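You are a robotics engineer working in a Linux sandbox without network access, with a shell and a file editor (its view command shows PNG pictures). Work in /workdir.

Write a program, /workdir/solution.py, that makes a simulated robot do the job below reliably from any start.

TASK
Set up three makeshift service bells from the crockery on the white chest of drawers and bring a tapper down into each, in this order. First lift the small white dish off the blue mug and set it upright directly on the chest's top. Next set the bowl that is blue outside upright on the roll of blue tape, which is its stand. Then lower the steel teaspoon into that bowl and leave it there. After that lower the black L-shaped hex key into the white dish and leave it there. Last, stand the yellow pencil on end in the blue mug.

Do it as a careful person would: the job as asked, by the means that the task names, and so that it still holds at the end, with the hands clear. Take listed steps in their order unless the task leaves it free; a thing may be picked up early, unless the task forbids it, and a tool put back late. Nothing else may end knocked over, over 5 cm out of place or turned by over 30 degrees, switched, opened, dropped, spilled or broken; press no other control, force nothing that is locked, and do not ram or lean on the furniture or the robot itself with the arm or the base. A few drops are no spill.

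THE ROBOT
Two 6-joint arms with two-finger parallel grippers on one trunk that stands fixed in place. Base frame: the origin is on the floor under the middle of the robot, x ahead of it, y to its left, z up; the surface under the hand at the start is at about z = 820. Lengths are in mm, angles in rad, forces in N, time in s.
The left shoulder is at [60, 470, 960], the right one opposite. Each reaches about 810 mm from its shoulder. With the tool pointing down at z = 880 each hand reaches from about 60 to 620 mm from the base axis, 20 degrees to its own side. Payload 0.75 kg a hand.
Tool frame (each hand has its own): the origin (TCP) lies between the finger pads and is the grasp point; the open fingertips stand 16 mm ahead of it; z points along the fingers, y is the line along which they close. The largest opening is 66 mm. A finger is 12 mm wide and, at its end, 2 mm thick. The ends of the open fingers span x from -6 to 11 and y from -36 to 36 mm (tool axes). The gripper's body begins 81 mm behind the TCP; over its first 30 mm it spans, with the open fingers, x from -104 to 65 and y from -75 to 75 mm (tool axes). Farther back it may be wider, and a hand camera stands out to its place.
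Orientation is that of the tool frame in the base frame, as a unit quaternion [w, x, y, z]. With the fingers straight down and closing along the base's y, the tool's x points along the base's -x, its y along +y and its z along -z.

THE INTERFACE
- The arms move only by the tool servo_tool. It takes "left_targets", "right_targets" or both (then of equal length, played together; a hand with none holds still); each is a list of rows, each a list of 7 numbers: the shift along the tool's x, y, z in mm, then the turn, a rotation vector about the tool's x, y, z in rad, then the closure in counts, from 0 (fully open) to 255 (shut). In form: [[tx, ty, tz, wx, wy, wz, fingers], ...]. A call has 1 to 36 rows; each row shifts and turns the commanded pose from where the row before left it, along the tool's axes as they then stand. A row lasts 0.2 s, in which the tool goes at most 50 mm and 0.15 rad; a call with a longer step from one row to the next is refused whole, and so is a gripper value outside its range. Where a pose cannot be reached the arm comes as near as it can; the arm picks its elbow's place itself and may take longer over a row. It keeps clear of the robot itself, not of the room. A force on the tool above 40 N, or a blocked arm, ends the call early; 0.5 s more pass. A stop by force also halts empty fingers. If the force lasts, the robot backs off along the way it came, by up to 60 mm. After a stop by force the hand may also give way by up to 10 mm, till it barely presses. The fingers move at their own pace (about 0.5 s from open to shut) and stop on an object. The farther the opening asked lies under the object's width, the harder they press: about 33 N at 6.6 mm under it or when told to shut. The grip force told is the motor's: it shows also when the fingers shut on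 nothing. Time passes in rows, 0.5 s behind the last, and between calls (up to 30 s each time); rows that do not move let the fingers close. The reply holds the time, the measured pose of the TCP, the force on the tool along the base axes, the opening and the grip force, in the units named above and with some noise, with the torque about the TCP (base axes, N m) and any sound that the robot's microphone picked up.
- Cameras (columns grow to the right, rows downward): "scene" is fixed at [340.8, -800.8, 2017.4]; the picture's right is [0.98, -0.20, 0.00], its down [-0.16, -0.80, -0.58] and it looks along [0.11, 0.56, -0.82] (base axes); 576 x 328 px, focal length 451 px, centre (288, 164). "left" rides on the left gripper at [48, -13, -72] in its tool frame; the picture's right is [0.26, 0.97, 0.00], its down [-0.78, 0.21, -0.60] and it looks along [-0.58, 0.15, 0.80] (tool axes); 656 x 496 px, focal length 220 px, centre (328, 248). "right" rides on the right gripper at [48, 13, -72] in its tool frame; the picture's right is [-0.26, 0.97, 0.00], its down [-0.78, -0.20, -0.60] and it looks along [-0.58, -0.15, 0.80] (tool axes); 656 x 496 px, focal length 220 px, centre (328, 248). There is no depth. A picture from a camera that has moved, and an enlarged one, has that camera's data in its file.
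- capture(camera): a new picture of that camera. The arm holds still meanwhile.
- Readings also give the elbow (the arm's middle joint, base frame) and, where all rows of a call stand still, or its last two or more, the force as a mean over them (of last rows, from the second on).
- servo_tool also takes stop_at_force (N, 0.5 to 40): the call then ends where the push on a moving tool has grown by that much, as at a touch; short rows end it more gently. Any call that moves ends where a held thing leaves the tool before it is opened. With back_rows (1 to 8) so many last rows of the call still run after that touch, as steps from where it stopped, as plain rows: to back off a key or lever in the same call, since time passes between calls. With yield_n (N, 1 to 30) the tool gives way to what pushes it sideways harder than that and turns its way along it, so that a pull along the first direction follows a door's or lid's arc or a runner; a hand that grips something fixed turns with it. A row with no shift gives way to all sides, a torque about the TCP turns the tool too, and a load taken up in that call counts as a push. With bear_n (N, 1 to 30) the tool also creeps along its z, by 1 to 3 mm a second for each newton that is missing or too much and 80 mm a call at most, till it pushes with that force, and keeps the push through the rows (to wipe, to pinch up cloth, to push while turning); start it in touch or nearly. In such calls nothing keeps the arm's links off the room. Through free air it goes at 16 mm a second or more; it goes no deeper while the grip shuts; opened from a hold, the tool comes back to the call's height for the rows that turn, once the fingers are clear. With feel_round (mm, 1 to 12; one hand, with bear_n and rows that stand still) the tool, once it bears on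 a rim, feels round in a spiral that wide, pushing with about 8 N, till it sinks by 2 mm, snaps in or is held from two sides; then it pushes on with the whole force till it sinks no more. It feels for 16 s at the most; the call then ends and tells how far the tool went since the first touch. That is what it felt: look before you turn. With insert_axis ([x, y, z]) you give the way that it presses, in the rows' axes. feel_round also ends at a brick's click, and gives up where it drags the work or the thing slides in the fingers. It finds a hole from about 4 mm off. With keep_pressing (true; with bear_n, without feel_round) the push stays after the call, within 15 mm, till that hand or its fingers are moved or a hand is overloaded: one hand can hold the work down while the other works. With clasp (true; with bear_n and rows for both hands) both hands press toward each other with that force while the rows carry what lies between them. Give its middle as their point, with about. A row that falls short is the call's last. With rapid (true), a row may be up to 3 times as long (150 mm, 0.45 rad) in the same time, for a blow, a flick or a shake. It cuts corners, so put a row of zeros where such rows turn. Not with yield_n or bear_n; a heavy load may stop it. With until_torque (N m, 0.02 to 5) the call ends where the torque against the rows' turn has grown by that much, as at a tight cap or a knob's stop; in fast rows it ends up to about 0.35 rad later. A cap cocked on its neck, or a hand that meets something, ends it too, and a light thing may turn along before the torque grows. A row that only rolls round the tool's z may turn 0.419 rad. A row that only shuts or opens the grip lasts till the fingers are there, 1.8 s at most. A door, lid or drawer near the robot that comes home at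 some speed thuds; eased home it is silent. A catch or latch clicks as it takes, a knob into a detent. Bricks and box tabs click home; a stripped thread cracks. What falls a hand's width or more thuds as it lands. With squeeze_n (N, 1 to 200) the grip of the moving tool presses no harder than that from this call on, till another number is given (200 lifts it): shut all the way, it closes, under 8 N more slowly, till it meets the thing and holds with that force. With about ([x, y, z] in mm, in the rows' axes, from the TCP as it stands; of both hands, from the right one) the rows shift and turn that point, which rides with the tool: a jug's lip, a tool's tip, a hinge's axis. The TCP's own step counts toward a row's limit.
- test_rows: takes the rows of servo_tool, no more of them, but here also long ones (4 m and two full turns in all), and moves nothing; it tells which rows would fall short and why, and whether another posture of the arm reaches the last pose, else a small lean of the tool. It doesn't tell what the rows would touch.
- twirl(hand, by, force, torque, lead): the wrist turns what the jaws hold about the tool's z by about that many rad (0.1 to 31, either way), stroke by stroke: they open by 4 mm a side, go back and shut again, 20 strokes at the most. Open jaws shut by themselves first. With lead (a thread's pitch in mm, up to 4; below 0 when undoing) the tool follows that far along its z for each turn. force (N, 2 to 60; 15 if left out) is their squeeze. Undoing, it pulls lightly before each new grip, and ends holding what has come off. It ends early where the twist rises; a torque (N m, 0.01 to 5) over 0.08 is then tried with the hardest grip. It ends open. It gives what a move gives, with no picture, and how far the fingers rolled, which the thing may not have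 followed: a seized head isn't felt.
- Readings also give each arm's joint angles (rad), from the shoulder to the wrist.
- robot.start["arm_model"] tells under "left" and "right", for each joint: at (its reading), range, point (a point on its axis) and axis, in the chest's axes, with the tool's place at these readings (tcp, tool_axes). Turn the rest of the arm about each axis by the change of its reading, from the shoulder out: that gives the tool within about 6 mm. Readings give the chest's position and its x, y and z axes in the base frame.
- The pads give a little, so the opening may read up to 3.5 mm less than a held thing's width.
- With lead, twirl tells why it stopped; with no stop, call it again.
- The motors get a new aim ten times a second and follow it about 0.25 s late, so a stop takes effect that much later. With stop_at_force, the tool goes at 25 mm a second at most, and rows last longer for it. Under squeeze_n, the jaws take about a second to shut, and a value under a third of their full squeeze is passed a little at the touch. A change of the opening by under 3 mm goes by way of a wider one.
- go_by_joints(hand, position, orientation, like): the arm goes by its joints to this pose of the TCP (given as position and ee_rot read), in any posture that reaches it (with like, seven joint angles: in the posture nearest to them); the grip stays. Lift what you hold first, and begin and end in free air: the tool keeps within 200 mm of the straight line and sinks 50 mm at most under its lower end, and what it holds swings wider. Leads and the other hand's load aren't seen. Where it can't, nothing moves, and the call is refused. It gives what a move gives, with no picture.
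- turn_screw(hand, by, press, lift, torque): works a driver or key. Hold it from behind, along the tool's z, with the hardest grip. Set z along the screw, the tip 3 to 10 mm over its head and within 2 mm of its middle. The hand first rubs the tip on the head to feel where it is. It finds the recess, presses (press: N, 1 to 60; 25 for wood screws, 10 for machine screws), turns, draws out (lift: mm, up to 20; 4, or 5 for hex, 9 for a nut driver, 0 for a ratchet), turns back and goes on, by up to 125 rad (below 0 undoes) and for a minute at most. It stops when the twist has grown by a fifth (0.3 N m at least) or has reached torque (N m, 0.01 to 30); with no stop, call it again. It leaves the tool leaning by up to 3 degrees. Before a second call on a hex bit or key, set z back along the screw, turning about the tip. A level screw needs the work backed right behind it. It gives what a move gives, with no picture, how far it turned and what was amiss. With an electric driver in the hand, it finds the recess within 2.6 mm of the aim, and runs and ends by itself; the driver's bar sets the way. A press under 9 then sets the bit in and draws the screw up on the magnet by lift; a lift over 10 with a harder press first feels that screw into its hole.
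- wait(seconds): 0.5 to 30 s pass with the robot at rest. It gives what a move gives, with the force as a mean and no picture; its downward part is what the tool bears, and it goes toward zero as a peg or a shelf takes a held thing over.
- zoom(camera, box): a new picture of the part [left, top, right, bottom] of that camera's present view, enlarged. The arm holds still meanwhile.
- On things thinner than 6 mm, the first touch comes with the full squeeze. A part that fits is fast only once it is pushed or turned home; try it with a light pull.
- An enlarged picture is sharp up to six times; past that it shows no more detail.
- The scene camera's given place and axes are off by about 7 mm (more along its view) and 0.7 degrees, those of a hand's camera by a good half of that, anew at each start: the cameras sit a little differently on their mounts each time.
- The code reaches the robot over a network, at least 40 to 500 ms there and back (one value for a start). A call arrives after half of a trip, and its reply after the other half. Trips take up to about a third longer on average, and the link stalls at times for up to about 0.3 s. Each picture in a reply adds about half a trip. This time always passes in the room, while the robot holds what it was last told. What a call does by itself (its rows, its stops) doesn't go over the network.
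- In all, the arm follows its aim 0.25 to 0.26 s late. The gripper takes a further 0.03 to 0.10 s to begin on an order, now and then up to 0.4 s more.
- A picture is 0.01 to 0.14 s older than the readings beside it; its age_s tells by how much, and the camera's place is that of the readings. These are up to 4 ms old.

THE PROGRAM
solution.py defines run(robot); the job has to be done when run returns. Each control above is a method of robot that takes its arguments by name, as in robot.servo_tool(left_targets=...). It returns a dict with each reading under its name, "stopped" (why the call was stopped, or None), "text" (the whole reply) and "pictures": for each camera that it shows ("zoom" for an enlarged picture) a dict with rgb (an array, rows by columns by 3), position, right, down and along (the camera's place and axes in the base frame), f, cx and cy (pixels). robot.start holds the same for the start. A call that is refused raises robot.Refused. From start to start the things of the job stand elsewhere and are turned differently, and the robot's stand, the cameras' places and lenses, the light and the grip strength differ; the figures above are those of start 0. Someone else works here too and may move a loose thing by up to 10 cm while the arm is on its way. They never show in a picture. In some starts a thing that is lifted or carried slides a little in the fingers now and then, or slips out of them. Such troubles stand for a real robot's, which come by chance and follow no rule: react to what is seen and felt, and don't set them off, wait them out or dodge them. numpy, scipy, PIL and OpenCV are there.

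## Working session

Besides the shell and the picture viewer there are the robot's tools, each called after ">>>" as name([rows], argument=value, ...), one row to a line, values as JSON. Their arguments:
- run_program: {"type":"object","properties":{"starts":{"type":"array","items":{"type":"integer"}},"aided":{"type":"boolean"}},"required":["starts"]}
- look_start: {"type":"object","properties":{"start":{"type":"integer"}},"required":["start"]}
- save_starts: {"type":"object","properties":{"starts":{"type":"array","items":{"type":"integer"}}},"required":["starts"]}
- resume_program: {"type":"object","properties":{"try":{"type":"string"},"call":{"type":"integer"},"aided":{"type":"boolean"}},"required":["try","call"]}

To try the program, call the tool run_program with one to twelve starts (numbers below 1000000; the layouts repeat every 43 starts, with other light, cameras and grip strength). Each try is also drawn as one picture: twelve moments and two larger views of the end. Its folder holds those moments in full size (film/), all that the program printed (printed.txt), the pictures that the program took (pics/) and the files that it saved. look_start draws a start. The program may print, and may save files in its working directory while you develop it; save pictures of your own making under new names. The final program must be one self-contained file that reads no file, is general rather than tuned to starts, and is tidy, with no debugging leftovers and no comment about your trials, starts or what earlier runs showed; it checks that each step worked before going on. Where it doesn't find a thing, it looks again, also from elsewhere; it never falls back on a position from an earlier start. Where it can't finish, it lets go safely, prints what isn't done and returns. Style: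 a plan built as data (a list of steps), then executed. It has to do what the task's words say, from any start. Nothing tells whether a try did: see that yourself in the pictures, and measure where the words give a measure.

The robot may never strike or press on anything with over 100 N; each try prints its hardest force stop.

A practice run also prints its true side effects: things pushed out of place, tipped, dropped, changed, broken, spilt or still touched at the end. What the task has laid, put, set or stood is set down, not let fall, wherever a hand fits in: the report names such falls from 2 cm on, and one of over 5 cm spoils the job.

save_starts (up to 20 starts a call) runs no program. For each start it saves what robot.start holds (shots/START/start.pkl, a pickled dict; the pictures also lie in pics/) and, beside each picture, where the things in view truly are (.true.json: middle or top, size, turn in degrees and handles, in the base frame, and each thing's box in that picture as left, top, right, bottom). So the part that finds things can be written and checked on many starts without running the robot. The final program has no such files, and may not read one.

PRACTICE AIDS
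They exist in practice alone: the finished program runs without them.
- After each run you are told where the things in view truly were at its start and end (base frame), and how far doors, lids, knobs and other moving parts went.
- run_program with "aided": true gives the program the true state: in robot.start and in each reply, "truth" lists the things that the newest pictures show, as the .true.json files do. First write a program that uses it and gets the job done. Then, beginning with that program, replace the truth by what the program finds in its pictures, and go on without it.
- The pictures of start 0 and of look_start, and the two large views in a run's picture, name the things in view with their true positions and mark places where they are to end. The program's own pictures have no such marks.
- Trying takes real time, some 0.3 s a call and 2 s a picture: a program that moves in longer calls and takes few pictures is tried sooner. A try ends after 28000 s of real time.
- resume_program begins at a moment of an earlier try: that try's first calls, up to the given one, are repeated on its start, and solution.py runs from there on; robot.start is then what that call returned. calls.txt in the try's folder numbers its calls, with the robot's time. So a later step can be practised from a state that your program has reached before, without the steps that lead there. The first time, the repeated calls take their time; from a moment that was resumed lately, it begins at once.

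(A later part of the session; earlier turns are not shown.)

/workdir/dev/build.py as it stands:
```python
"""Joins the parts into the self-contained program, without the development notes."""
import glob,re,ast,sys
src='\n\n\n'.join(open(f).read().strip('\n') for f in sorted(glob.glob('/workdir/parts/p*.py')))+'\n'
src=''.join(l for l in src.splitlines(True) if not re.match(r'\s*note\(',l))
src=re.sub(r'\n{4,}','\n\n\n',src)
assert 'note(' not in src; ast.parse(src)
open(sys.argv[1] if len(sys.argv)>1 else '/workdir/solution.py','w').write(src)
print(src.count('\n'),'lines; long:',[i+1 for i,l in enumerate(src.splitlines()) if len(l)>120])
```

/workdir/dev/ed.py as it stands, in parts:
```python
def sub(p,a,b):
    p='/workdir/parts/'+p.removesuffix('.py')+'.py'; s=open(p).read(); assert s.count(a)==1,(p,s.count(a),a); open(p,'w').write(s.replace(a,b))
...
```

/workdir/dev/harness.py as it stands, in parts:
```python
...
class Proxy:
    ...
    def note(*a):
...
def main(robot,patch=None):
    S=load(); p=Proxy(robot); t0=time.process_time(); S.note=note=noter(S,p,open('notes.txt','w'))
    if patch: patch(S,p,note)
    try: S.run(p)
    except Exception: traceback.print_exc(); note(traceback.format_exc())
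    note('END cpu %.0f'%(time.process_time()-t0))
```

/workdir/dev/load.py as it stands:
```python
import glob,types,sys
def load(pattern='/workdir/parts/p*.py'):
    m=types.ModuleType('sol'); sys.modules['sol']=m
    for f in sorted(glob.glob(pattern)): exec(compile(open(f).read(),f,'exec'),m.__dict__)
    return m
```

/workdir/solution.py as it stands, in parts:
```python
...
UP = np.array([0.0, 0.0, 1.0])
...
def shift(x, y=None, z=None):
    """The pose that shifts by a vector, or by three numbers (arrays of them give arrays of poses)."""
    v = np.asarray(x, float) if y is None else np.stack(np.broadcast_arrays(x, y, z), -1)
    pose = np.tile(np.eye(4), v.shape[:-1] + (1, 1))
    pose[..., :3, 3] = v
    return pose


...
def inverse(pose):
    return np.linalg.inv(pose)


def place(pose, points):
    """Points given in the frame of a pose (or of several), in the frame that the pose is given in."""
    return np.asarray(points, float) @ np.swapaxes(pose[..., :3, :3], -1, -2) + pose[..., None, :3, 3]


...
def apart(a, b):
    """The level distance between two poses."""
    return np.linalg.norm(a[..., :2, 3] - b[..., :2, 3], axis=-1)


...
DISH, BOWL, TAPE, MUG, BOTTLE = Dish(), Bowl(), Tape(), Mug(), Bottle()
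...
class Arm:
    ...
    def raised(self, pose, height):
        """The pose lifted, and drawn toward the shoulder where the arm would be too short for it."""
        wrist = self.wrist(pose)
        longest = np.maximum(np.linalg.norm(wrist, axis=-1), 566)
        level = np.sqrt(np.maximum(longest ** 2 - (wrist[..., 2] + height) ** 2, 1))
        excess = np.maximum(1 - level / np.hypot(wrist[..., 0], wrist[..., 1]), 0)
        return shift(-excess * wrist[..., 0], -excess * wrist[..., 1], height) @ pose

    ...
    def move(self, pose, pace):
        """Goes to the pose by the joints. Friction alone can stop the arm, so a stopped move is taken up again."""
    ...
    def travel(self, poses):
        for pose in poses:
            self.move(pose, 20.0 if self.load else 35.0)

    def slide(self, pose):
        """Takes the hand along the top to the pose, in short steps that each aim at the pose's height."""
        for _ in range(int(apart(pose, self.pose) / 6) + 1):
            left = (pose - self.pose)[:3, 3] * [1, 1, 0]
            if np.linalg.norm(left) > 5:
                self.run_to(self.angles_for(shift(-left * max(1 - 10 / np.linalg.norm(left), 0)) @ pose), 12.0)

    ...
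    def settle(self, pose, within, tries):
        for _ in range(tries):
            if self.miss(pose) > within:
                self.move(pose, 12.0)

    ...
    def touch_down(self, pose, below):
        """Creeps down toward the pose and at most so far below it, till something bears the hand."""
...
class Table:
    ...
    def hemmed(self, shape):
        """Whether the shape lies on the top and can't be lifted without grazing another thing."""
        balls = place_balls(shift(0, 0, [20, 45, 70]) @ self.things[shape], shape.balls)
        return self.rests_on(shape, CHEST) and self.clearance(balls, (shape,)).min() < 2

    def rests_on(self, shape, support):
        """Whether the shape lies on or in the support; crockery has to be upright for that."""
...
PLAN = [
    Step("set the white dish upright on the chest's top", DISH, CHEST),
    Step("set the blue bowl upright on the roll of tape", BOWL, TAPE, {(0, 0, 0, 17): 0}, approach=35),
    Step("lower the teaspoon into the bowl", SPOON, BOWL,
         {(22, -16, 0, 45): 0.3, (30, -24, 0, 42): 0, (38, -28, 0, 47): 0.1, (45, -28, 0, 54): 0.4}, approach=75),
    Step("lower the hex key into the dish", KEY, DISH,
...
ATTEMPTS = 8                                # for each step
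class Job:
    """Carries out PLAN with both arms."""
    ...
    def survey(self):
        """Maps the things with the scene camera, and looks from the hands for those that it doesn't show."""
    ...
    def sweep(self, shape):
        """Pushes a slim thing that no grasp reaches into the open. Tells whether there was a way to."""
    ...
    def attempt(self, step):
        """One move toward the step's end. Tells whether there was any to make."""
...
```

View /workdir/out/s147.png

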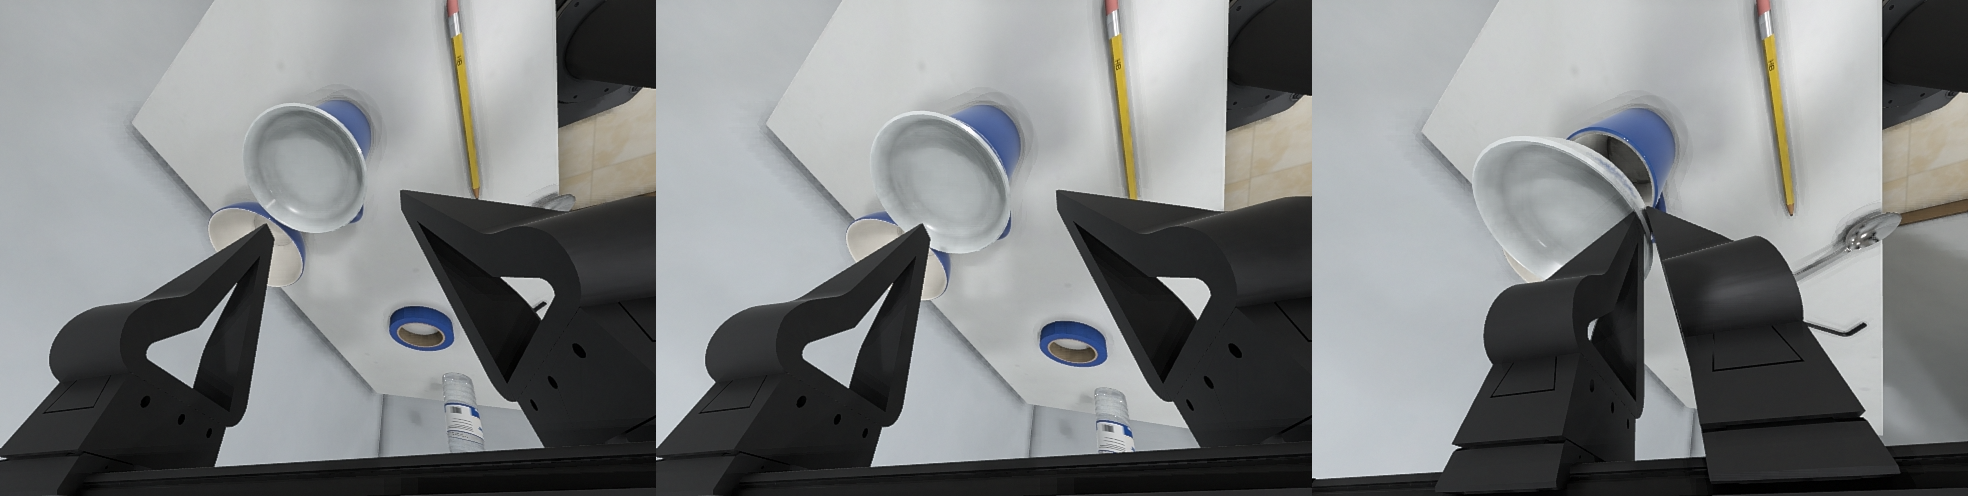

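```bash
cd /workdir && cat dev/ed.py dev/stub.py dev/harness.py && cat dev/sm.py | head -40
```

```text
def sub(p,a,b):
    p='/workdir/parts/'+p.removesuffix('.py')+'.py'; s=open(p).read(); assert s.count(a)==1,(p,s.count(a),a); open(p,'w').write(s.replace(a,b))
def cut(p,a,b,new):
    p='/workdir/parts/'+p.removesuffix('.py')+'.py'; s=open(p).read(); i=s.index(a); j=s.index(b,i) if b else len(s); open(p,'w').write(s[:i]+new+s[j:])
import os, sys
os.environ['OMP_NUM_THREADS']='1'; os.environ['OPENBLAS_NUM_THREADS']='1'
sys.path.insert(0,'/workdir/dev')
import harness
def run(robot): harness.main(robot)
"""Development wrapper: logs calls and notes; truth (if aided) goes to the notes only."""
import pickle, time, traceback, os, numpy as np
from load import load
np.set_printoptions(precision=1,suppress=True,linewidth=200)
N={'dish':'small dish','bowl':'cereal bowl','tape':'masking tape','spoon':'teaspoon','hex key':'hex key','pencil':'pencil','mug':'mug','bottle':'water bottle'}
class Proxy:
    def __init__(s,robot):
        s.r=robot; s.start=robot.start; s.Refused=robot.Refused; s.n=0; s.truth={}; s.f=open('calls.pkl','wb'); s.store('start',{},robot.start)
    def store(s,name,kw,r):
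        for t in r.get('truth',[]): s.truth[t['name']]=t
        r=dict(r); r.pop('truth',None) if False else 0; r['pictures']={c:{k:v for k,v in p.items() if k!='rgb'} for c,p in r.get('pictures',{}).items()}
        pickle.dump((s.n,name,kw,r),s.f); s.f.flush()
    def __getattr__(s,name):
        def call(**kw):
            r=getattr(s.r,name)(**kw); s.n+=1; s.store(name,kw,r); return r
        return call
def tpose(S,T,s):
    t=T[N[s.name]]; P=S.shift(*t['centre'][:2],t['foot_top_z'][0])@S.turn('z',t['yaw']*S.DEG)
    return P@S.shift(-18.5,0,0) if s is S.MUG else P@S.shift(0,-15.5,0) if s is S.KEY else P
def brief(T,names=None):
    return ' | '.join('%s %s y%.0f t%.0f'%(n[-4:],np.array(t['centre']).astype(int),t['yaw'],t['tilt']) for n,t in T.items() if 'tilt' in t and n not in('lid','water bottle') and (names is None or n in names))
def noter(S,p,log):
    cur=[None]
    def note(*a):
        if a[0]=='MOVE': cur[0]=N[a[1]]
        if a[0]=='map': a=['map']+['%s%s %.2f'%(s.name[:4],'?'*(s in a[2]),x.quality) for s,x in a[1].items()]
        if a[0]=='find':
            x=a[2]; a=['find',a[1],'%.2f/%.2f/%.2f'%(x.support,x.share,x.colour),S.difference(x.pose,a[3])*[1,1,1,57,57,57]]
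        if a[0]=='TRUTH':
            print('%4d'%p.n,'MAP',' | '.join('%s %s t%.0f'%(s.name[:4],P[:3,3].astype(int),S.lean(P)/S.DEG) for s,P in a[1].things.items()),file=log); a=['TRUTH',brief(p.truth)]
        t=p.truth.get(cur[0]); extra=' @ %s z%s y%.0f t%.0f'%(np.array(t['centre'][:2]).astype(int),np.array(t['foot_top_z']).astype(int),t['yaw'],t['tilt']) if t and a[0] in('shut','load','release','SETBACK','find') else ''
        print('%4d'%p.n,*a,extra,file=log,flush=True)
    return note
def main(robot,patch=None):
    S=load(); p=Proxy(robot); t0=time.process_time(); S.note=note=noter(S,p,open('notes.txt','w'))
    if patch: patch(S,p,note)
    try: S.run(p)
    except Exception: traceback.print_exc(); note(traceback.format_exc())
    note('END cpu %.0f'%(time.process_time()-t0))
"""Short summary of runs."""
import sys,glob,re,os
for d in sorted(glob.glob('/workdir/runs/%s_start*'%sys.argv[1]),key=lambda d:int(d.split('start')[1])):
    L=open(d+'/notes.txt').read().splitlines(); out=[]
    for l in L:
        w=l.split()
        if len(w)<2: continue
        if w[1]=='MOVE': m=re.search(r'MOVE (.*) (left|right) (\S+) (.*) tilt (\S+)',l); out.append('%s:%s%s%s/%s'%(w[0],m[1][:3],m[2][0].upper(),'>'*(m[4]!='None'),m[5]))
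        elif w[1]=='SETBACK': out.append('[%s %s]'%(w[0],l.split('SETBACK ')[1].split(' @')[0].strip()))
        elif w[1]=='STOP': out.append('S%s'%w[-1][:3])
        elif w[1]=='SWEEP': out.append('%s:SWEEP'%w[0])
        elif w[1]=='SHORT': out.append('SHORT')
        elif w[1]=='slide' and float(w[-1])>1205 and out[-1 if out[-1][0]!='S' else -2].split(':')[-1][:3]=='bow': out.append('slide%s'%w[-1][:4])
        elif w[1]=='LOOKOUT': out.append('L')
        elif w[1]=='END': out.append('n%s cpu%s'%(w[0],w[-1]))
        elif 'Traceback' in l: out.append('CRASH')
    p=open(d+'/printed.txt').read()
    print(d.split('start')[1],'OK' if 'three bells' in p else 'NOT',' '.join(out))
```

```bash
cd /workdir && python - <<'E'
import sys; sys.path.insert(0,'dev')
from ed import sub
sub('p9_job','''        self.unseen = []    # things that the last survey didn't find
''','''        self.unseen = []        # things that the last survey didn't find
        self.lifted = set()     # things that were lifted and have not been set down since
        self.spent = Counter()  # attempts made at each step
''')
sub('p9_job','''        arm.load = shape, inverse(grasp) @ things.pop(shape)
        if apart(nearer, grasp) > 5:
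            arm.slide(shift(6 * UP) @ nearer)
        arm.travel([arm.raised(nearer, 50)])
        arm.settle(arm.raised(nearer, 45), 12.0, 2)
''','''        rise = max(50, self.table.sunk(shape) + 25)
        arm.load = shape, inverse(grasp) @ things.pop(shape)
        self.lifted.add(shape)
        if apart(nearer, grasp) > 5:
            arm.slide(shift(6 * UP) @ nearer)
        arm.travel([arm.raised(nearer, rise)])
        arm.settle(arm.raised(nearer, rise - 5), 12.0, 2)
''')
sub('p9_job','''        arm.touch_down(release, beyond)
        note("release"''','''        self.lifted.discard(shape)
        arm.touch_down(release, beyond)
        note("release"''')
sub('p9_job','''        if isinstance(step.thing, Slim) and (move.arm is None or self.table.hemmed(step.thing)):
            if self.sweep(step.thing):
                return True
''','''        if isinstance(step.thing, Slim) and not self.table.rests_on(step.thing, step.support):
            if (move.arm is None or self.table.hemmed(step.thing)) and self.sweep(step.thing):
                return True
''')
sub('p9_job','''    def left_to_do(self):
        return [step for step in PLAN if not (self.table and self.table.rests_on(step.thing, step.support))]

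    def run(self):
        """Surveys and makes one move at a time, always for the first step that the survey doesn't show done."""
        spent = Counter()
        while spent[None] < ATTEMPTS:
            try:
                self.survey()
                steps = self.left_to_do()
                if not steps or spent[steps[0].words] >= ATTEMPTS:
                    break
                hopeful = self.attempt(steps[0]) and steps[0].thing not in self.unseen
                spent[steps[0].words] += 1 if hopeful else ATTEMPTS / 2
            except Exception as trouble:
                note("SETBACK", trouble, "" if isinstance(trouble, Setback) else __import__("traceback").format_exc())
                print(f"Setback: {trouble}.")
                spent[None] += 1
''','''    def done(self, step):
        """A thing that has only fallen into its place is still to be set down, as long as attempts are left."""
        if not (self.table and self.table.rests_on(step.thing, step.support)):
            return False
        return step.thing not in self.lifted or self.spent[step.words] >= ATTEMPTS

    def left_to_do(self):
        return [step for step in PLAN if not self.done(step)]

    def run(self):
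        """Surveys and makes one move at a time, always for the first step that the survey doesn't show done."""
        troubles = 0
        while troubles < ATTEMPTS:
            try:
                self.survey()
                steps = self.left_to_do()
                if not steps or self.spent[steps[0].words] >= ATTEMPTS:
                    break
                hopeful = self.attempt(steps[0]) and steps[0].thing not in self.unseen
                self.spent[steps[0].words] += 1 if hopeful else ATTEMPTS / 2
            except Exception as trouble:
                note("SETBACK", trouble, "" if isinstance(trouble, Setback) else __import__("traceback").format_exc())
                print(f"Setback: {trouble}.")
                troubles += 1
''')
sub('p9_job','''        elif step.thing in job.unseen:
''','''        elif step.thing in job.lifted:
            print(f"Not done with care, as the {step.thing.name} fell into its place: {step.words}.")
        elif step.thing in job.unseen:
''')
sub('p9_job','''    if not steps:
        print("The three''','''    if not steps and not job.lifted:
        print("The three''')
sub('p5_map','''    def bare(self, view''','''    def sunk(self, shape):
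        """How far the shape reaches down into a vessel that it rests in."""
        foot = place(self.things[shape], shape.hull)[:, 2].min()
        return max([self.things[vessel][2, 3] + vessel.height - foot
                    for vessel in (DISH, BOWL, MUG) if vessel is not shape and self.rests_on(shape, vessel)], default=0)

    def bare(self, view''')
E
cat > dev/exp_redo.py <<'E'
"""Development: treats each thing once as if it had fallen into its place, so that it is taken out and set down again."""
import os, sys
os.environ['OMP_NUM_THREADS']='1'; os.environ['OPENBLAS_NUM_THREADS']='1'
sys.path.insert(0,'/workdir/dev')
import harness
def patch(S,p,note):
    again=set(); survey=S.Job.survey
    def new(self):
        survey(self)
        for step in S.PLAN:
            if step.thing not in again and self.table.rests_on(step.thing,step.support):
                again.add(step.thing); self.lifted.add(step.thing); note('REDO',step.thing.name)
    S.Job.survey=new
def run(robot): harness.main(robot,patch)
E
sed -i "s/elif w\[1\]=='SHORT'/elif w[1]=='REDO': out.append('REDO')\n        elif w[1]=='SHORT'/" dev/sm.py
cp dev/exp_redo.py solution.py; python dev/build.py /tmp/x.py; cat dev/tplan.py | head -50
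```

```text
1919 lines; long: []
import sys; sys.path.insert(0,'/workdir/dev'); from tsurvey import *; from tr import truth
from multiprocessing import Pool
np.set_printoptions(precision=0)
def setup(i):
    r=Fake(); r.start=pickle.load(open(f'/workdir/shots/{i}/start.pkl','rb')); return true_table(truth(i)),[S.Arm(r,h) for h in('left','right')]
def one(i):
    t,arms=setup(i); out=[]; t0=time.time()
    for k,step in enumerate(S.PLAN):
        for n in range(3):
            m=S.choose_move(t,arms,step,S.PLAN[k+1:])
            if m.arm is None: out.append(step.thing.name+' NONE'); break
            rel=m.end@S.inverse(t.things[step.thing])@m.grasp; D=lambda p:np.linalg.norm(m.arm.wrist(p))
            if m.cost>1.2 or step.thing is S.BOWL: out.append('%s%s %.1f t%.0f/%.0f D%.0f/%.0f'%(step.thing.name[:3],m.arm.hand[0].upper(),m.cost,180-S.lean(m.grasp)/S.DEG,180-S.lean(rel)/S.DEG,D(m.grasp),D(rel))+' s%.0f/%.0f'%(m.arm.leverage(m.grasp),m.arm.leverage(rel))+'>'*(m.spot is not None))
            t=t.changed(step.thing,m.end)
            if m.spot is None or k==0: break
    return '%d (%.0fs) '%(i,time.time()-t0)+' | '.join(out)
if __name__=='__main__':
    for l in Pool(2).imap(one,[int(a) for a in sys.argv[1:]] or range(32)): print(l,flush=True)
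```

>>> run_program(starts=[147,139,142,148], aided=true)

```text
start 147: the program ran to its end; ended at 851 s after 560 calls; force stops 0; side effects: none; picture: runs/038_start147/film.png
truly, at the start (base frame, mm): small dish middle [520.0, -191.0, 926.0], turned 90.0 degrees; white chest top top [561.0, 100.0, 820.0], turned -90.0 degrees; cereal bowl middle [682.0, -122.0, 854.0], turned -13.0 degrees; masking tape middle [538.0, 174.0, 832.0], turned 11.0 degrees; teaspoon middle [384.0, 5.0, 827.0], turned -139.0 degrees; hex key middle [401.0, 123.0, 822.0], turned 142.0 degrees; pencil middle [400.0, -151.0, 824.0], turned 86.0 degrees; mug middle [520.0, -173.0, 867.0], turned 90.0 degrees; lid middle [520.0, 399.0, 1030.0], turned -110.0 degrees
truly, at the end (base frame, mm): small dish middle [456.0, -280.0, 831.0], turned 92.0 degrees; white chest top top [561.0, 100.0, 820.0], turned -90.0 degrees; cereal bowl middle [541.0, 171.0, 870.0], turned -12.0 degrees; masking tape middle [541.0, 172.0, 832.0], turned 12.0 degrees; teaspoon middle [566.0, 178.0, 883.0], turned -166.0 degrees; hex key middle [460.0, -293.0, 838.0], turned 104.0 degrees; pencil middle [536.0, -200.0, 898.0], turned 149.0 degrees; mug middle [520.0, -173.0, 867.0], turned 90.0 degrees
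truly, parts that move: top white chest drawer slides from 0 (shut) to 343 (open) mm: 0 at the start, 0 to 0 on the way, 0 at the end; second white chest drawer slides from 0 (shut) to 343 (open) mm: 0 at the start, 0 to 0 on the way, 0 at the end
Setback: the pencil is not where it was.
Setback: the pencil is not where it was.
Setback: the pencil is not where it was.
The three bells are set up, each with its tapper.

start 139: the program ran to its end; ended at 776 s after 488 calls; force stops 3, the hardest at 40 N; side effects: none; picture: runs/038_start139/film.png
truly, at the start (base frame, mm): small dish middle [564.0, -40.0, 926.0], turned 90.0 degrees; white chest top top [511.0, 200.0, 820.0], turned -90.0 degrees; cereal bowl middle [624.0, 110.0, 854.0], turned 90.0 degrees; masking tape middle [670.0, 377.0, 832.0], turned -178.0 degrees; teaspoon middle [366.0, 266.0, 827.0], turned -82.0 degrees; hex key middle [563.0, 280.0, 822.0], turned 75.0 degrees; pencil middle [396.0, 100.0, 824.0], turned -25.0 degrees; mug middle [564.0, -22.0, 867.0], turned 90.0 degrees; lid middle [564.0, 550.0, 1030.0], turned -110.0 degrees; water bottle middle [564.0, 550.0, 926.0], turned -110.0 degrees
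truly, at the end (base frame, mm): small dish middle [365.0, 13.0, 831.0], turned 90.0 degrees; white chest top top [511.0, 200.0, 820.0], turned -90.0 degrees; cereal bowl middle [671.0, 379.0, 870.0], turned 105.0 degrees; masking tape middle [671.0, 379.0, 832.0], turned -178.0 degrees; teaspoon middle [692.0, 376.0, 889.0], turned -179.0 degrees; hex key middle [362.0, 1.0, 838.0], turned 74.0 degrees; pencil middle [565.0, -59.0, 898.0], turned 96.0 degrees; mug middle [564.0, -23.0, 867.0], turned 89.0 degrees
truly, parts that move: top white chest drawer slides from 0 (shut) to 343 (open) mm: 0 at the start, 0 to 0 on the way, 0 at the end; second white chest drawer slides from 0 (shut) to 343 (open) mm: 0 at the start, 0 to 0 on the way, 0 at the end
Setback: the bowl is not where it was.
Setback: the spoon has slipped from the fingers.
Setback: the left arm is held up.
Not done with care, as the pencil fell into its place: stand the pencil on end in the mug.

start 142: the program ran to its end; ended at 855 s after 450 calls; force stops 0; side effects: none; picture: runs/038_start142/film.png
truly, at the start (base frame, mm): small dish middle [520.0, -295.0, 926.0], turned 90.0 degrees; white chest top top [561.0, 100.0, 820.0], turned -90.0 degrees; cereal bowl middle [580.0, -145.0, 854.0], turned 90.0 degrees; masking tape middle [622.0, 45.0, 832.0], turned 116.0 degrees; teaspoon middle [360.0, -111.0, 827.0], turned 98.0 degrees; hex key middle [454.0, 99.0, 822.0], turned 6.0 degrees; pencil middle [413.0, -165.0, 824.0], turned -93.0 degrees; mug middle [520.0, -277.0, 867.0], turned 90.0 degrees; lid middle [520.0, 295.0, 1030.0], turned -110.0 degrees; water bottle middle [520.0, 295.0, 926.0], turned -110.0 degrees
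truly, at the end (base frame, mm): small dish middle [449.0, 199.0, 831.0], turned 61.0 degrees; white chest top top [561.0, 100.0, 820.0], turned -90.0 degrees; cereal bowl middle [622.0, 45.0, 871.0], turned 103.0 degrees; masking tape middle [622.0, 45.0, 832.0], turned 116.0 degrees; teaspoon middle [632.0, 35.0, 887.0], turned 135.0 degrees; hex key middle [438.0, 198.0, 838.0], turned 1.0 degrees; pencil middle [521.0, -281.0, 897.0], turned -90.0 degrees; mug middle [521.0, -281.0, 867.0], turned 90.0 degrees
truly, parts that move: top white chest drawer slides from 0 (shut) to 343 (open) mm: 0 at the start, 0 to 0 on the way, 0 at the end; second white chest drawer slides from 0 (shut) to 343 (open) mm: 0 at the start, 0 to 0 on the way, 0 at the end
Setback: the dish is not where it was.
Not done with care, as the spoon fell into its place: lower the teaspoon into the bowl.

start 148: the program ran to its end; ended at 1135 s after 604 calls; force stops 0; side effects: none; picture: runs/038_start148/film.png
truly, at the start (base frame, mm): small dish middle [470.0, -274.0, 926.0], turned 90.0 degrees; white chest top top [511.0, 100.0, 820.0], turned -90.0 degrees; cereal bowl middle [661.0, -151.0, 854.0], turned 157.0 degrees; masking tape middle [412.0, 113.0, 832.0], turned 112.0 degrees; teaspoon middle [360.0, -161.0, 827.0], turned -177.0 degrees; hex key middle [382.0, 1.0, 822.0], turned -11.0 degrees; pencil middle [353.0, -265.0, 824.0], turned 134.0 degrees; mug middle [470.0, -256.0, 867.0], turned 90.0 degrees; lid middle [470.0, 316.0, 1030.0], turned -110.0 degrees; water bottle middle [470.0, 316.0, 926.0], turned -110.0 degrees
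truly, at the end (base frame, mm): small dish middle [494.0, -89.0, 831.0], turned 114.0 degrees; white chest top top [511.0, 100.0, 820.0], turned -90.0 degrees; cereal bowl middle [412.0, 118.0, 871.0], turned 176.0 degrees; masking tape middle [412.0, 118.0, 832.0], turned 114.0 degrees; teaspoon middle [431.0, 137.0, 883.0], turned -135.0 degrees; hex key middle [479.0, -86.0, 838.0], turned -1.0 degrees; pencil middle [478.0, -292.0, 897.0], turned 111.0 degrees; mug middle [472.0, -257.0, 867.0], turned 92.0 degrees; lid middle [470.0, 316.0, 1030.0], turned -110.0 degrees; water bottle middle [470.0, 316.0, 926.0], turned -110.0 degrees
truly, parts that move: top white chest drawer slides from 0 (shut) to 343 (open) mm: 0 at the start, 0 to 0 on the way, 0 at the end; second white chest drawer slides from 0 (shut) to 343 (open) mm: 0 at the start, 0 to 0 on the way, 0 at the end
Setback: the pencil is not where it was.
Setback: the pencil is not where it was.
Setback: the pencil is not where it was.
Setback: the pencil is not where it was.
The three bells are set up, each with its tapper.
```

```bash
cd /workdir && python dev/sm.py 038; for s in 147 139; do echo == $s; grep -n "REDO\|MOVE\|SETBACK\|shut\|release\|STOP\|find\|touch" runs/038_start$s/notes.txt | cut -d: -f2- | awk '/REDO/{p=1} p' | cut -c1-190; done
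```

```text
139 NOT 7:disR>/23 REDO 50:disL>/17 90:bowL/18 [95 the bowl is not where it was] 104:bowL/18 REDO 150:bowL/18 189:spoL/0 [204 the spoon has slipped from the fingers] 212:spoL/0 REDO 261:spoL/45 S600 S599 S599 [273 the left arm is held up] 282:spoL/29 329:hexL/15 REDO 381:hexL/13 419:penL/12 REDO n488 cpu159
142 NOT 5:disR>/17 REDO 42:disL>/17 [48 the dish is not where it was] 53:disL>/17 92:bowR>/18 L 131:bowL/33 REDO 174:bowL/47 211:spoL/30 REDO 265:hexL/15 REDO 303:hexL/16 338:penR/12 REDO 398:penR/29 n450 cpu274
147 OK 7:disR>/17 REDO 45:disR>/17 83:bowR>/23 slide1228 131:bowL/18 REDO 175:bowL/18 211:spoL/0 REDO 259:spoL/18 304:hexL>/15 342:hexR/15 REDO 391:hexR/1 429:penR/24 REDO 475:penR/29 [480 the pencil is not where it was] 487:penR/29 [491 the pencil is not where it was] 498:penR/29 [502 the pencil is not where it was] 509:penR/28 n560 cpu156
148 OK 6:disR>/17 REDO 52:disR>/17 87:bowR/18 REDO 134:bowL/18 175:spoR/0 REDO 223:spoL/33 268:hexR/30 REDO 311:hexR/8 353:penR/25 [358 the pencil is not where it was] 364:penR/25 REDO 427:penR/64 [440 the pencil is not where it was] 448:penR/33 [454 the pencil is not where it was] 460:penR/29 [462 the pencil is not where it was] 468:penR/62 516:SWEEP 539:penR/25 n604 cpu172
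== 147
  45 REDO dish 
  45 MOVE dish right 0.2 [ 455.2 -281.6  820. ] tilt 17 
  48 find dish 0.89/0.97/2.43 [-0.3 -0.5  0.8  0.  -0.1 -0.1]  @ [ 458 -280] z[820 843] y95 t0
  51 find dish 0.90/0.89/2.41 [-0.2 -0.1  0.3  0.  -0.1 -0.1]  @ [ 458 -280] z[820 843] y95 t0
  57 shut 2.3 [ 0.3 -1.2 -1.1 -0.1  0.1  0.3]  @ [ 456 -283] z[819 846] y91 t2
  76 touch [13.  10.5  8.2  4.6  1.7 -0.1 -2.4 -3.4 -4.2 -6.2 -7.5 -7.5] 
  77 release [ 0.1  0.6 -6.9  0.  -0.1 -0.4]  @ [ 456 -280] z[820 843] y92 t0
  83 MOVE bowl right 4.2 [515.2 -11.6 820. ] tilt 23 
  88 find bowl 0.94/0.69/2.44 [-0.4 -0.6  0.9 -0.5 -0.  -0. ]  @ [ 682 -122] z[820 888] y-13 t0
  92 find bowl 0.99/0.59/2.43 [-0.1 -0.   0.1 -0.1  0.  -0. ]  @ [ 682 -122] z[820 888] y-13 t0
  97 shut 9.9 [-0.8 -0.2 -1.5  0.1  0.4 -0.2]  @ [ 682 -122] z[820 888] y-13 t0
 124 touch [14.1  9.3  6.1  2.7  1.9  1.   1.1] 
 125 release [ 1.1  0.3  1.8 -0.3 -0.4  0.2]  @ [515 -15] z[820 889] y-12 t0
 131 MOVE bowl left 0.0 None tilt 18 
 137 find bowl 1.00/0.67/2.44 [ 0.2 -0.2 -0.1 -0.1 -0.  -0. ]  @ [515 -15] z[820 888] y-12 t0
 139 find bowl 1.00/0.61/2.42 [ 0.2  0.  -0.1 -0.2 -0.  -0. ]  @ [515 -15] z[820 888] y-12 t0
 144 shut 9.8 [ 1.2  0.4 -0.4 -0.   0.2  0.2]  @ [515 -17] z[819 890] y-13 t1
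 152 find tape 0.00/0.00/0.00 [0. 0. 0. 0. 0. 0.]  @ [540 173] z[888 958] y-13 t1
 155 find tape 1.00/0.69/0.93 [-0.  -0.4  0.1  0.  -0.  -0. ]  @ [540 173] z[888 958] y-13 t1
 168 touch [11.2 10.2  7.3  4.4  2.6  2.3  1.3  1. ] 
 169 release [ 0.1 -0.   0.7 -0.3  0.1  0.2]  @ [538 172] z[835 906] y-13 t1
 175 REDO bowl 
 175 MOVE bowl left 0.0 None tilt 18 
 178 find bowl 0.73/0.89/2.44 [ 0.2 -0.2  0.2 -0.2 -0.2 -0.3]  @ [538 172] z[835 906] y-13 t1
 180 find bowl 0.76/0.86/2.44 [ 0.2 -0.2  0.  -0.2 -0.2 -0.3]  @ [538 172] z[835 906] y-13 t1
 185 shut 9.9 [ 0.1 -0.9  0.2 -0.2 -0.5 -0.3]  @ [541 172] z[834 907] y-11 t1
 189 find tape 0.99/0.29/0.60 [ 0.1 -0.  -0.  -0.  -0.  -0. ]  @ [542 173] z[882 955] y-11 t1
 192 find tape 1.00/0.66/0.93 [ 1.1  0.9  0.1  0.  -0.  -0. ]  @ [542 173] z[883 955] y-11 t1
 204 touch [13.1  9.2  5.7  3.2  1.8  1.6  1.1] 
 205 release [ 1.1 -1.1  0.2 -0.3 -0.3  0.1]  @ [542 172] z[835 906] y-12 t1
 211 MOVE spoon left 0.5 None tilt 0 
 216 find spoon 0.82/0.78/1.22 [-1.   3.2 -0.2 -0.   0.  -3.7]  @ [384   5] z[820 834] y-139 t0
 221 find spoon 0.83/0.76/1.13 [ 0.2  0.2 -0.2 -0.   0.   0.1]  @ [384   5] z[820 834] y-139 t0
 227 touch [7.5 4.1 3.4 3.4] 
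 229 shut 6.2 [-0.   0.2  3.4  0.   0.  -0.2]  @ [383   6] z[820 834] y-139 t0
 237 find bowl 1.00/0.40/0.95 [-0. -0.  0.  0.  0.  0.]  @ [558 178] z[ 937 1021] y-165 t31
 252 touch [11.6  9.5  6.   2.3  0.8  0.4 -0.5 -0.9] 
 253 release [ 1.5  0.3 -0.9 -0.1 -0.4  0.1]  @ [561 176] z[846 924] y-165 t28
 259 REDO spoon 
 259 MOVE spoon left 0.2 None tilt 18 
 264 find spoon 0.79/0.86/1.51 [-0.7 -0.4 -2.6 -1.7  2.   9. ]  @ [561 176] z[846 925] y-165 t28
 266 find spoon 0.84/0.86/0.60 [ 1.1 -0.5 -3.5 -3.5  5.9 -1. ]  @ [561 176] z[846 925] y-165 t28
 275 no touch [ 9.4  8.9  6.9  5.3  1.2 -3.9] 
 276 shut 2.4 [ 2.2  0.1 -3.2  0.1 -0.4 -0.2]  @ [562 175] z[844 925] y-166 t29
 282 find bowl 1.00/0.47/0.95 [-0.1 -0.1  0.3 -0.  -0.  -0. ]  @ [541 187] z[ 944 1036] y-164 t35
 296 no touch [ 9.3  6.4  4.7  2.1  0.9 -1.3 -3.6] 
 296 release [-0.2 -0.2 -3.6  0.1  0.2 -0.3]  @ [558 176] z[847 938] y-165 t34
 304 MOVE hex key left 2.1 [375.2  28.4 820. ] tilt 15 
 307 find hex key 1.00/1.00/2.25 [ 0.  -0.2  0.1 -0.  -0.  -0.5]  @ [401 123] z[820 825] y142 t0
 310 find hex key 0.98/1.00/2.25 [-0.  -0.   0.1 -0.  -0.  -0. ]  @ [401 123] z[820 825] y142 t0
 318 touch [10.2  6.3  3.1  0.2 -0.2 -0.2] 
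 320 shut 4.6 [ 1.8  0.9 -0.1 -0.3 -0.  -0.4]  @ [402 123] z[820 826] y142 t0
 335 touch [12.8 12.3  8.   4.8  4.   1.1  0.8  0.8] 
 336 release [ 1.5  0.3  0.8 -0.2 -0.2  0.1]  @ [363  32] z[820 825] y74 t0
 342 MOVE hex key right 0.4 None tilt 15 
 347 find hex key 1.00/1.00/2.25 [ 0.1  0.  -0.1 -0.  -0.  -0.1]  @ [362  32] z[820 825] y74 t0
 351 find hex key 1.00/1.00/2.17 [ 0.1  0.1 -0.1 -0.  -0.   0. ]  @ [362  32] z[820 825] y74 t0
 361 touch [9.9 9.2 5.9 1.9 0.7 0.6 0.6] 
 363 shut 4.8 [ 1.  -0.3  0.7  0.2 -0.2 -0. ]  @ [364  31] z[820 825] y74 t0
 371 find dish 0.92/0.60/0.94 [-0.   0.5 -0.3  0.   0.   0. ]  @ [ 459 -292] z[892 920] y105 t14
 384 touch [10.9  7.8  7.2  5.1  2.3  1.5  1.   1. ] 
 385 release [ 0.3  0.   1.   0.2 -0.2 -0.2]  @ [ 460 -292] z[823 853] y105 t15
 391 REDO hex key 
 391 MOVE hex key right 0.7 None tilt 1 
 394 find hex key 1.00/0.94/2.25 [-0.3 -0.1 -1.5  1.4  0.7  0.1]  @ [ 460 -293] z[824 852] y104 t14
 398 find hex key 1.00/0.94/2.25 [ 0.1  0.1 -1.   0.8  0.4  0.1]  @ [ 460 -293] z[824 852] y104 t14
 406 no touch [ 8.3  6.2  3.4  0.2 -1.6] 
 407 shut 4.9 [ 0.1  0.6 -1.6 -0.1 -0.2  0.1]  @ [ 461 -292] z[823 853] y105 t15
 411 find dish 0.93/0.56/0.93 [ 0.   0.4 -0.3  0.   0.  -0. ]  @ [ 460 -293] z[885 917] y105 t16
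 423 no touch [14.  11.8  6.3  5.6  2.7  1.3 -2.2] 
 423 release [-0.7 -0.7 -2.2 -0.1  0.1 -0.3]  @ [ 460 -293] z[823 855] y105 t16
 429 MOVE pencil right 0.6 None tilt 24 
 432 find pencil 0.94/1.00/2.25 [-0.5 -2.1 -0.1 -0.   0.  -0.4]  @ [ 400 -151] z[820 828] y86 t0
 435 find pencil 0.99/0.91/2.25 [-0.2  0.  -0.2 -0.   0.   0.1]  @ [ 400 -151] z[820 828] y86 t0
 442 touch [9.5 7.  4.2 2.1 2.1] 
 444 shut 5.9 [-1.2  0.2  1.7  0.3  0.1 -0. ]  @ [ 400 -151] z[820 828] y86 t2
 450 find mug 0.00/0.00/0.00 [0. 0. 0. 0. 0. 0.]  @ [ 521 -193] z[ 953 1124] y147 t80
 453 find mug 1.00/0.98/0.98 [ 0.  -0.1  0.1  0.   0.   0. ]  @ [ 521 -193] z[ 953 1123] y147 t80
 467 touch [12.5 10.5  5.9  3.1  1.7  2.   1.6] 
 468 release [ 1.3  0.   1.7 -0.  -0.6  0.1]  @ [ 524 -192] z[827 998] y144 t80
 475 REDO pencil 
 475 MOVE pencil right 1.2 None tilt 29 
 480 find pencil 0.90/0.91/1.30 [ -0.9  -6.8  -8.9 131.2 119.4   1.3]  @ [ 533 -204] z[825 970] y144 t69
 480 SETBACK the pencil is not where it was  @ [ 533 -204] z[825 970] y144 t69
 487 MOVE pencil right 1.2 None tilt 29 
 491 find pencil 1.00/0.58/2.17 [  0.8  -9.4  -5.6 125.  116.4   0.7]  @ [ 533 -204] z[825 970] y144 t69
 491 SETBACK the pencil is not where it was  @ [ 533 -204] z[825 970] y144 t69
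 498 MOVE pencil right 2.0 None tilt 29 
 502 find pencil 0.90/0.92/1.30 [ -0.7  -6.4  -8.6 131.  119.2   1.4]  @ [ 533 -204] z[825 970] y144 t69
 502 SETBACK the pencil is not where it was  @ [ 533 -204] z[825 970] y144 t69
 509 MOVE pencil right 0.7 None tilt 28 
 511 find pencil 0.88/0.91/1.27 [ 0.9  4.7 -3.2  1.7 -3.7 -2.7]  @ [ 533 -204] z[825 970] y144 t69
 514 find pencil 0.89/0.92/1.30 [-0.1 -0.1 -3.3  0.4  0.8  0.1]  @ [ 533 -204] z[825 970] y144 t69
 522 no touch [ 6.2  5.2  1.8 -0.6 -2.8] 
 523 shut 5.7 [-0.4 -0.2 -4.  -0.2 -0.1  0. ]  @ [ 534 -204] z[825 970] y144 t68
 529 find mug 0.00/0.00/0.00 [0. 0. 0. 0. 0. 0.]  @ [ 520 -190] z[ 962 1133] y151 t81
 532 find mug 1.00/1.00/0.98 [ 0.1 -0.2  0.1  0.   0.   0. ]  @ [ 520 -190] z[ 962 1133] y151 t81
 552 touch [13.7 10.8  7.1  4.3  0.9 -0.6 -1.4 -4.9 -6.9 -7.2 -7.5 -7.8] 
 553 release [ 0.8 -0.4 -7.8 -0.1 -0.3  0.1]  @ [ 522 -192] z[826 997] y151 t81
== 139
  50 REDO dish 
  50 MOVE dish left 0.0 [368.5  24.3 820. ] tilt 17 
  54 find dish 0.94/1.00/2.38 [ 0.   0.4  0.3  0.1 -0.   0. ]  @ [369  13] z[820 843] y91 t0
  58 find dish 0.77/0.89/2.32 [ 0.1  0.1  0.2  0.  -0.  -0. ]  @ [369  13] z[820 843] y91 t0
  64 shut 4.2 [ 1.5  1.3 -1.3  0.2 -0.2 -0.1]  @ [367  12] z[820 843] y90 t0
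  81 touch [12.1  8.5  7.2  3.1  2.8 -0.9 -1.1 -1.1 -1. ] 
  82 release [ 1.2 -0.  -1.4  0.1 -0.3  0.1]  @ [364  17] z[820 843] y90 t0
  90 MOVE bowl left 0.0 None tilt 18 
  95 find bowl 0.61/0.78/2.42 [31.5 48.5  1.3 -0.6  0.1 -0. ]  @ [654 164] z[820 888] y89 t0
  95 SETBACK the bowl is not where it was  @ [654 164] z[820 888] y89 t0
 104 MOVE bowl left 0.0 None tilt 18 
 106 find bowl 0.89/0.88/2.44 [-0.3  0.  -0.1  0.1  0.1  0.2]  @ [654 164] z[820 888] y89 t0
 108 find bowl 0.90/0.86/2.44 [-0.1  0.2 -0.   0.2  0.1  0.3]  @ [654 164] z[820 888] y89 t0
 113 shut 10.9 [ 1.   0.5 -0.9 -0.3 -0.1  0.3]  @ [656 162] z[820 888] y89 t0
 125 find tape 0.97/0.39/0.80 [-0.1  0.   0.1 -0.  -0.  -0. ]  @ [671 379] z[891 962] y104 t1
 130 find tape 1.00/0.67/0.94 [-0.2 -0.4  0.1  0.  -0.   0. ]  @ [671 379] z[891 961] y104 t1
 142 no touch [12.1 10.7  5.7  3.5  1.7 -1.3 -1.7 -3.3] 
 142 release [ 0.5  0.1 -3.3 -0.  -0.2  0.2]  @ [671 378] z[836 905] y104 t1
 150 REDO bowl 
 150 MOVE bowl left 0.0 None tilt 18 
 153 find bowl 0.86/0.89/2.36 [ 0.1 -0.2  0.1 -0.1 -0.1 -0.2]  @ [671 378] z[835 906] y104 t1
 155 find bowl 0.86/0.86/2.40 [ 0.1 -0.1  0.  -0.1 -0.1 -0.1]  @ [671 378] z[835 906] y104 t1
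 160 shut 10.7 [-0.4 -0.1 -2.4  0.2  0.4 -0.2]  @ [671 379] z[835 906] y105 t1
 164 find tape 0.96/0.35/0.60 [-0.1 -0.1 -0.  -0.  -0.  -0.1]  @ [672 380] z[886 957] y105 t1
 169 find tape 1.00/0.64/0.92 [-0.   0.6  0.1  0.   0.   0. ]  @ [672 380] z[886 957] y105 t1
 181 no touch [12.7 10.1  8.3  2.9  1.3 -0.4 -2.4] 
 181 release [ 0.8 -1.  -2.4 -0.2 -0.4 -0.4]  @ [672 379] z[835 906] y105 t1
 189 MOVE spoon left 0.2 None tilt 0 
 192 find spoon 0.73/1.00/2.27 [ 3.7 -2.1 -0.1  0.  -0.  -3.8]  @ [366 266] z[820 834] y-82 t0
 194 find spoon 0.73/1.00/2.08 [-2.3 -2.1 -0.2 -0.   0.   3.3]  @ [366 266] z[820 834] y-82 t0
 201 touch [9.2 7.4 4.3 2.5 2.5] 
 203 shut 5.1 [ 0.9  1.3  2.5  0.2 -0.3 -0.1]  @ [366 266] z[820 834] y-82 t0
 204 SETBACK the spoon has slipped from the fingers  @ [365 276] z[819 835] y-82 t2
 212 MOVE spoon left 0.6 None tilt 0 
 215 find spoon 0.71/0.79/1.60 [ 3.7 -2.4 -0.2 -0.   0.  -1.9]  @ [365 276] z[820 834] y-82 t0
 217 find spoon 0.59/0.76/1.26 [-3.1 -2.   0.  -0.   0.   1.2]  @ [365 276] z[820 834] y-82 t0
 224 touch [9.2 7.1 3.4 2.3 2.9] 
 226 shut 7.2 [ 0.2 -0.   3.  -0.1 -0.3 -0.3]  @ [365 276] z[820 835] y-82 t0
 232 find bowl 1.00/0.29/0.87 [ 0.  0. -0.  0.  0.  0.]  @ [691 387] z[ 923 1033] y-165 t46
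 237 find bowl 0.80/0.91/0.93 [-0.1 -0.2  0.   0.1 -0.1 -0. ]  @ [692 388] z[ 923 1033] y-165 t46
 253 no touch [12.4  7.7  5.7  4.4  1.7 -0.4 -0.7 -5.8] 
 253 release [-0.4  0.5 -5.8  0.1  0.3  0.2]  @ [691 384] z[838 943] y-165 t42
 261 REDO spoon 
 261 MOVE spoon left 0.7 None tilt 45 
 264 find spoon 0.85/0.48/1.27 [-4.2 10.3 -1.9 -4.7 -0.9  2.5]  @ [694 394] z[836 931] y-155 t36
 267 find spoon 0.79/0.59/1.50 [  7.8   2.5 -10.2  -2.1  16.8   3.8]  @ [694 394] z[836 931] y-155 t36
 271 STOP stopped in row 14 (left hand): the force on the tool passed its limit at 40 N (the reading 600.0093148708652 
 272 STOP stopped in row 7 (left hand): the force on the tool passed its limit at 40 N (the readings 599.4180532894435 
 273 STOP stopped in row 7 (left hand): the force on the tool passed its limit at 40 N (the readings 599.7314599233175 
 273 SETBACK the left arm is held up  @ [694 394] z[836 931] y-155 t36
 282 MOVE spoon left 0.9 None tilt 29 
 287 find spoon 0.81/0.86/1.44 [ 0.7 -0.3 -1.4  0.5 -1.9 -2.4]  @ [694 394] z[836 931] y-155 t36
 290 find spoon 0.81/0.86/1.24 [ 0.3 -1.  -0.4 -2.7 -0.7 -3. ]  @ [694 394] z[836 931] y-155 t36
 299 no touch [ 6.4  2.2  3.2 -0.4 -3.4] 
 300 shut 3.2 [-0.8  0.2 -3.4  0.1  0.1  0.2]  @ [694 392] z[837 930] y-156 t35
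 304 find bowl 0.97/0.40/0.93 [-0.1 -0.1 -0.1 -0.   0.  -0. ]  @ [674 382] z[ 938 1028] y180 t34
 318 touch [14.  10.5 10.1  7.2  4.2  3.6  2.3  2.5] 
 319 release [ 0.5  1.2  1.9  0.1 -0.4  0.5]  @ [692 376] z[840 939] y-179 t39
 329 MOVE hex key left 0.6 None tilt 15 
 334 find hex key 1.00/1.00/1.50 [-0.   0.1 -0.3 -0.  -0.   0.2]  @ [563 280] z[820 825] y75 t0
 338 find hex key 1.00/1.00/2.17 [-0.   0.1 -0.4 -0.  -0.  -0. ]  @ [563 280] z[820 825] y75 t0
 348 touch [8.5 7.9 5.5 5.  3.5 0.8 0.3 0.7] 
 350 shut 5.0 [ 0.7  0.2  1.   0.2  0.1 -0. ]  @ [563 280] z[820 825] y75 t0
 354 find dish 0.83/0.53/0.93 [-0.2 -0.   0.3 -0.   0.   0.1]  @ [342  13] z[869 912] y74 t29
 370 touch [14.1 13.5 12.4 10.7  7.5  4.8  2.7 -0.1 -0.1 -1. ] 
 371 release [ 1.7 -2.5 -1.6 -0.6 -0.6 -0. ]  @ [364   1] z[821 867] y74 t31
 381 REDO hex key 
 381 MOVE hex key left 0.7 None tilt 13 
 384 find hex key 1.00/0.94/1.99 [-0.8  0.9 -1.2  1.   1.2 -0.5]  @ [360   1] z[823 853] y74 t15
 387 find hex key 1.00/0.94/1.76 [-0.1  0.1 -1.6  0.8  0.2  0. ]  @ [360   1] z[823 853] y74 t15
 395 no touch [ 8.3  4.6  1.7 -0.6 -1.2] 
 396 shut 5.0 [ 0.8 -1.2 -2.8 -0.5  0.1  0.1]  @ [360   1] z[823 854] y73 t15
 400 find dish 1.00/0.42/0.90 [-0.1 -0.  -0.4  0.  -0.  -0.1]  @ [363   0] z[888 921] y74 t17
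 411 no touch [12.8  9.5  5.4  1.6 -1.  -2.2] 
 411 release [ 0.9  0.9 -2.2 -0.1 -0.3  0.1]  @ [363   2] z[825 858] y74 t17
 419 MOVE pencil left 0.8 None tilt 12 
 422 find pencil 0.99/0.94/2.25 [ 1.3 -0.5  0.1 -0.  -0.1  0.4]  @ [396 100] z[820 828] y-25 t0
 425 find pencil 0.82/1.00/2.25 [ 1.  -0.6 -0.1 -0.  -0.  -0.2]  @ [396 100] z[820 828] y-25 t0
 430 touch [8.3 6.2 6.5] 
 432 shut 5.6 [ 0.8  0.4  6.9 -0.1 -0.1 -0.2]  @ [397 102] z[819 829] y-26 t16
 440 find mug 0.92/0.19/0.60 [-7.4 -2.7  0.   0.   0.   0. ]  @ [552 -25] z[ 954 1125] y101 t83
 445 find mug 1.00/1.00/0.99 [-0.  -0.   0.1  0.  -0.   0. ]  @ [552 -24] z[ 953 1125] y102 t83
 468 touch [13.5  8.2  6.2  2.7  0.1 -3.  -6.  -6.8 -6.4 -6.4] 
 469 release [ 0.9 -1.4 -5.7 -0.7 -0.5 -0.2]  @ [566 -40] z[827 998] y99 t81
 478 REDO pencil 
```

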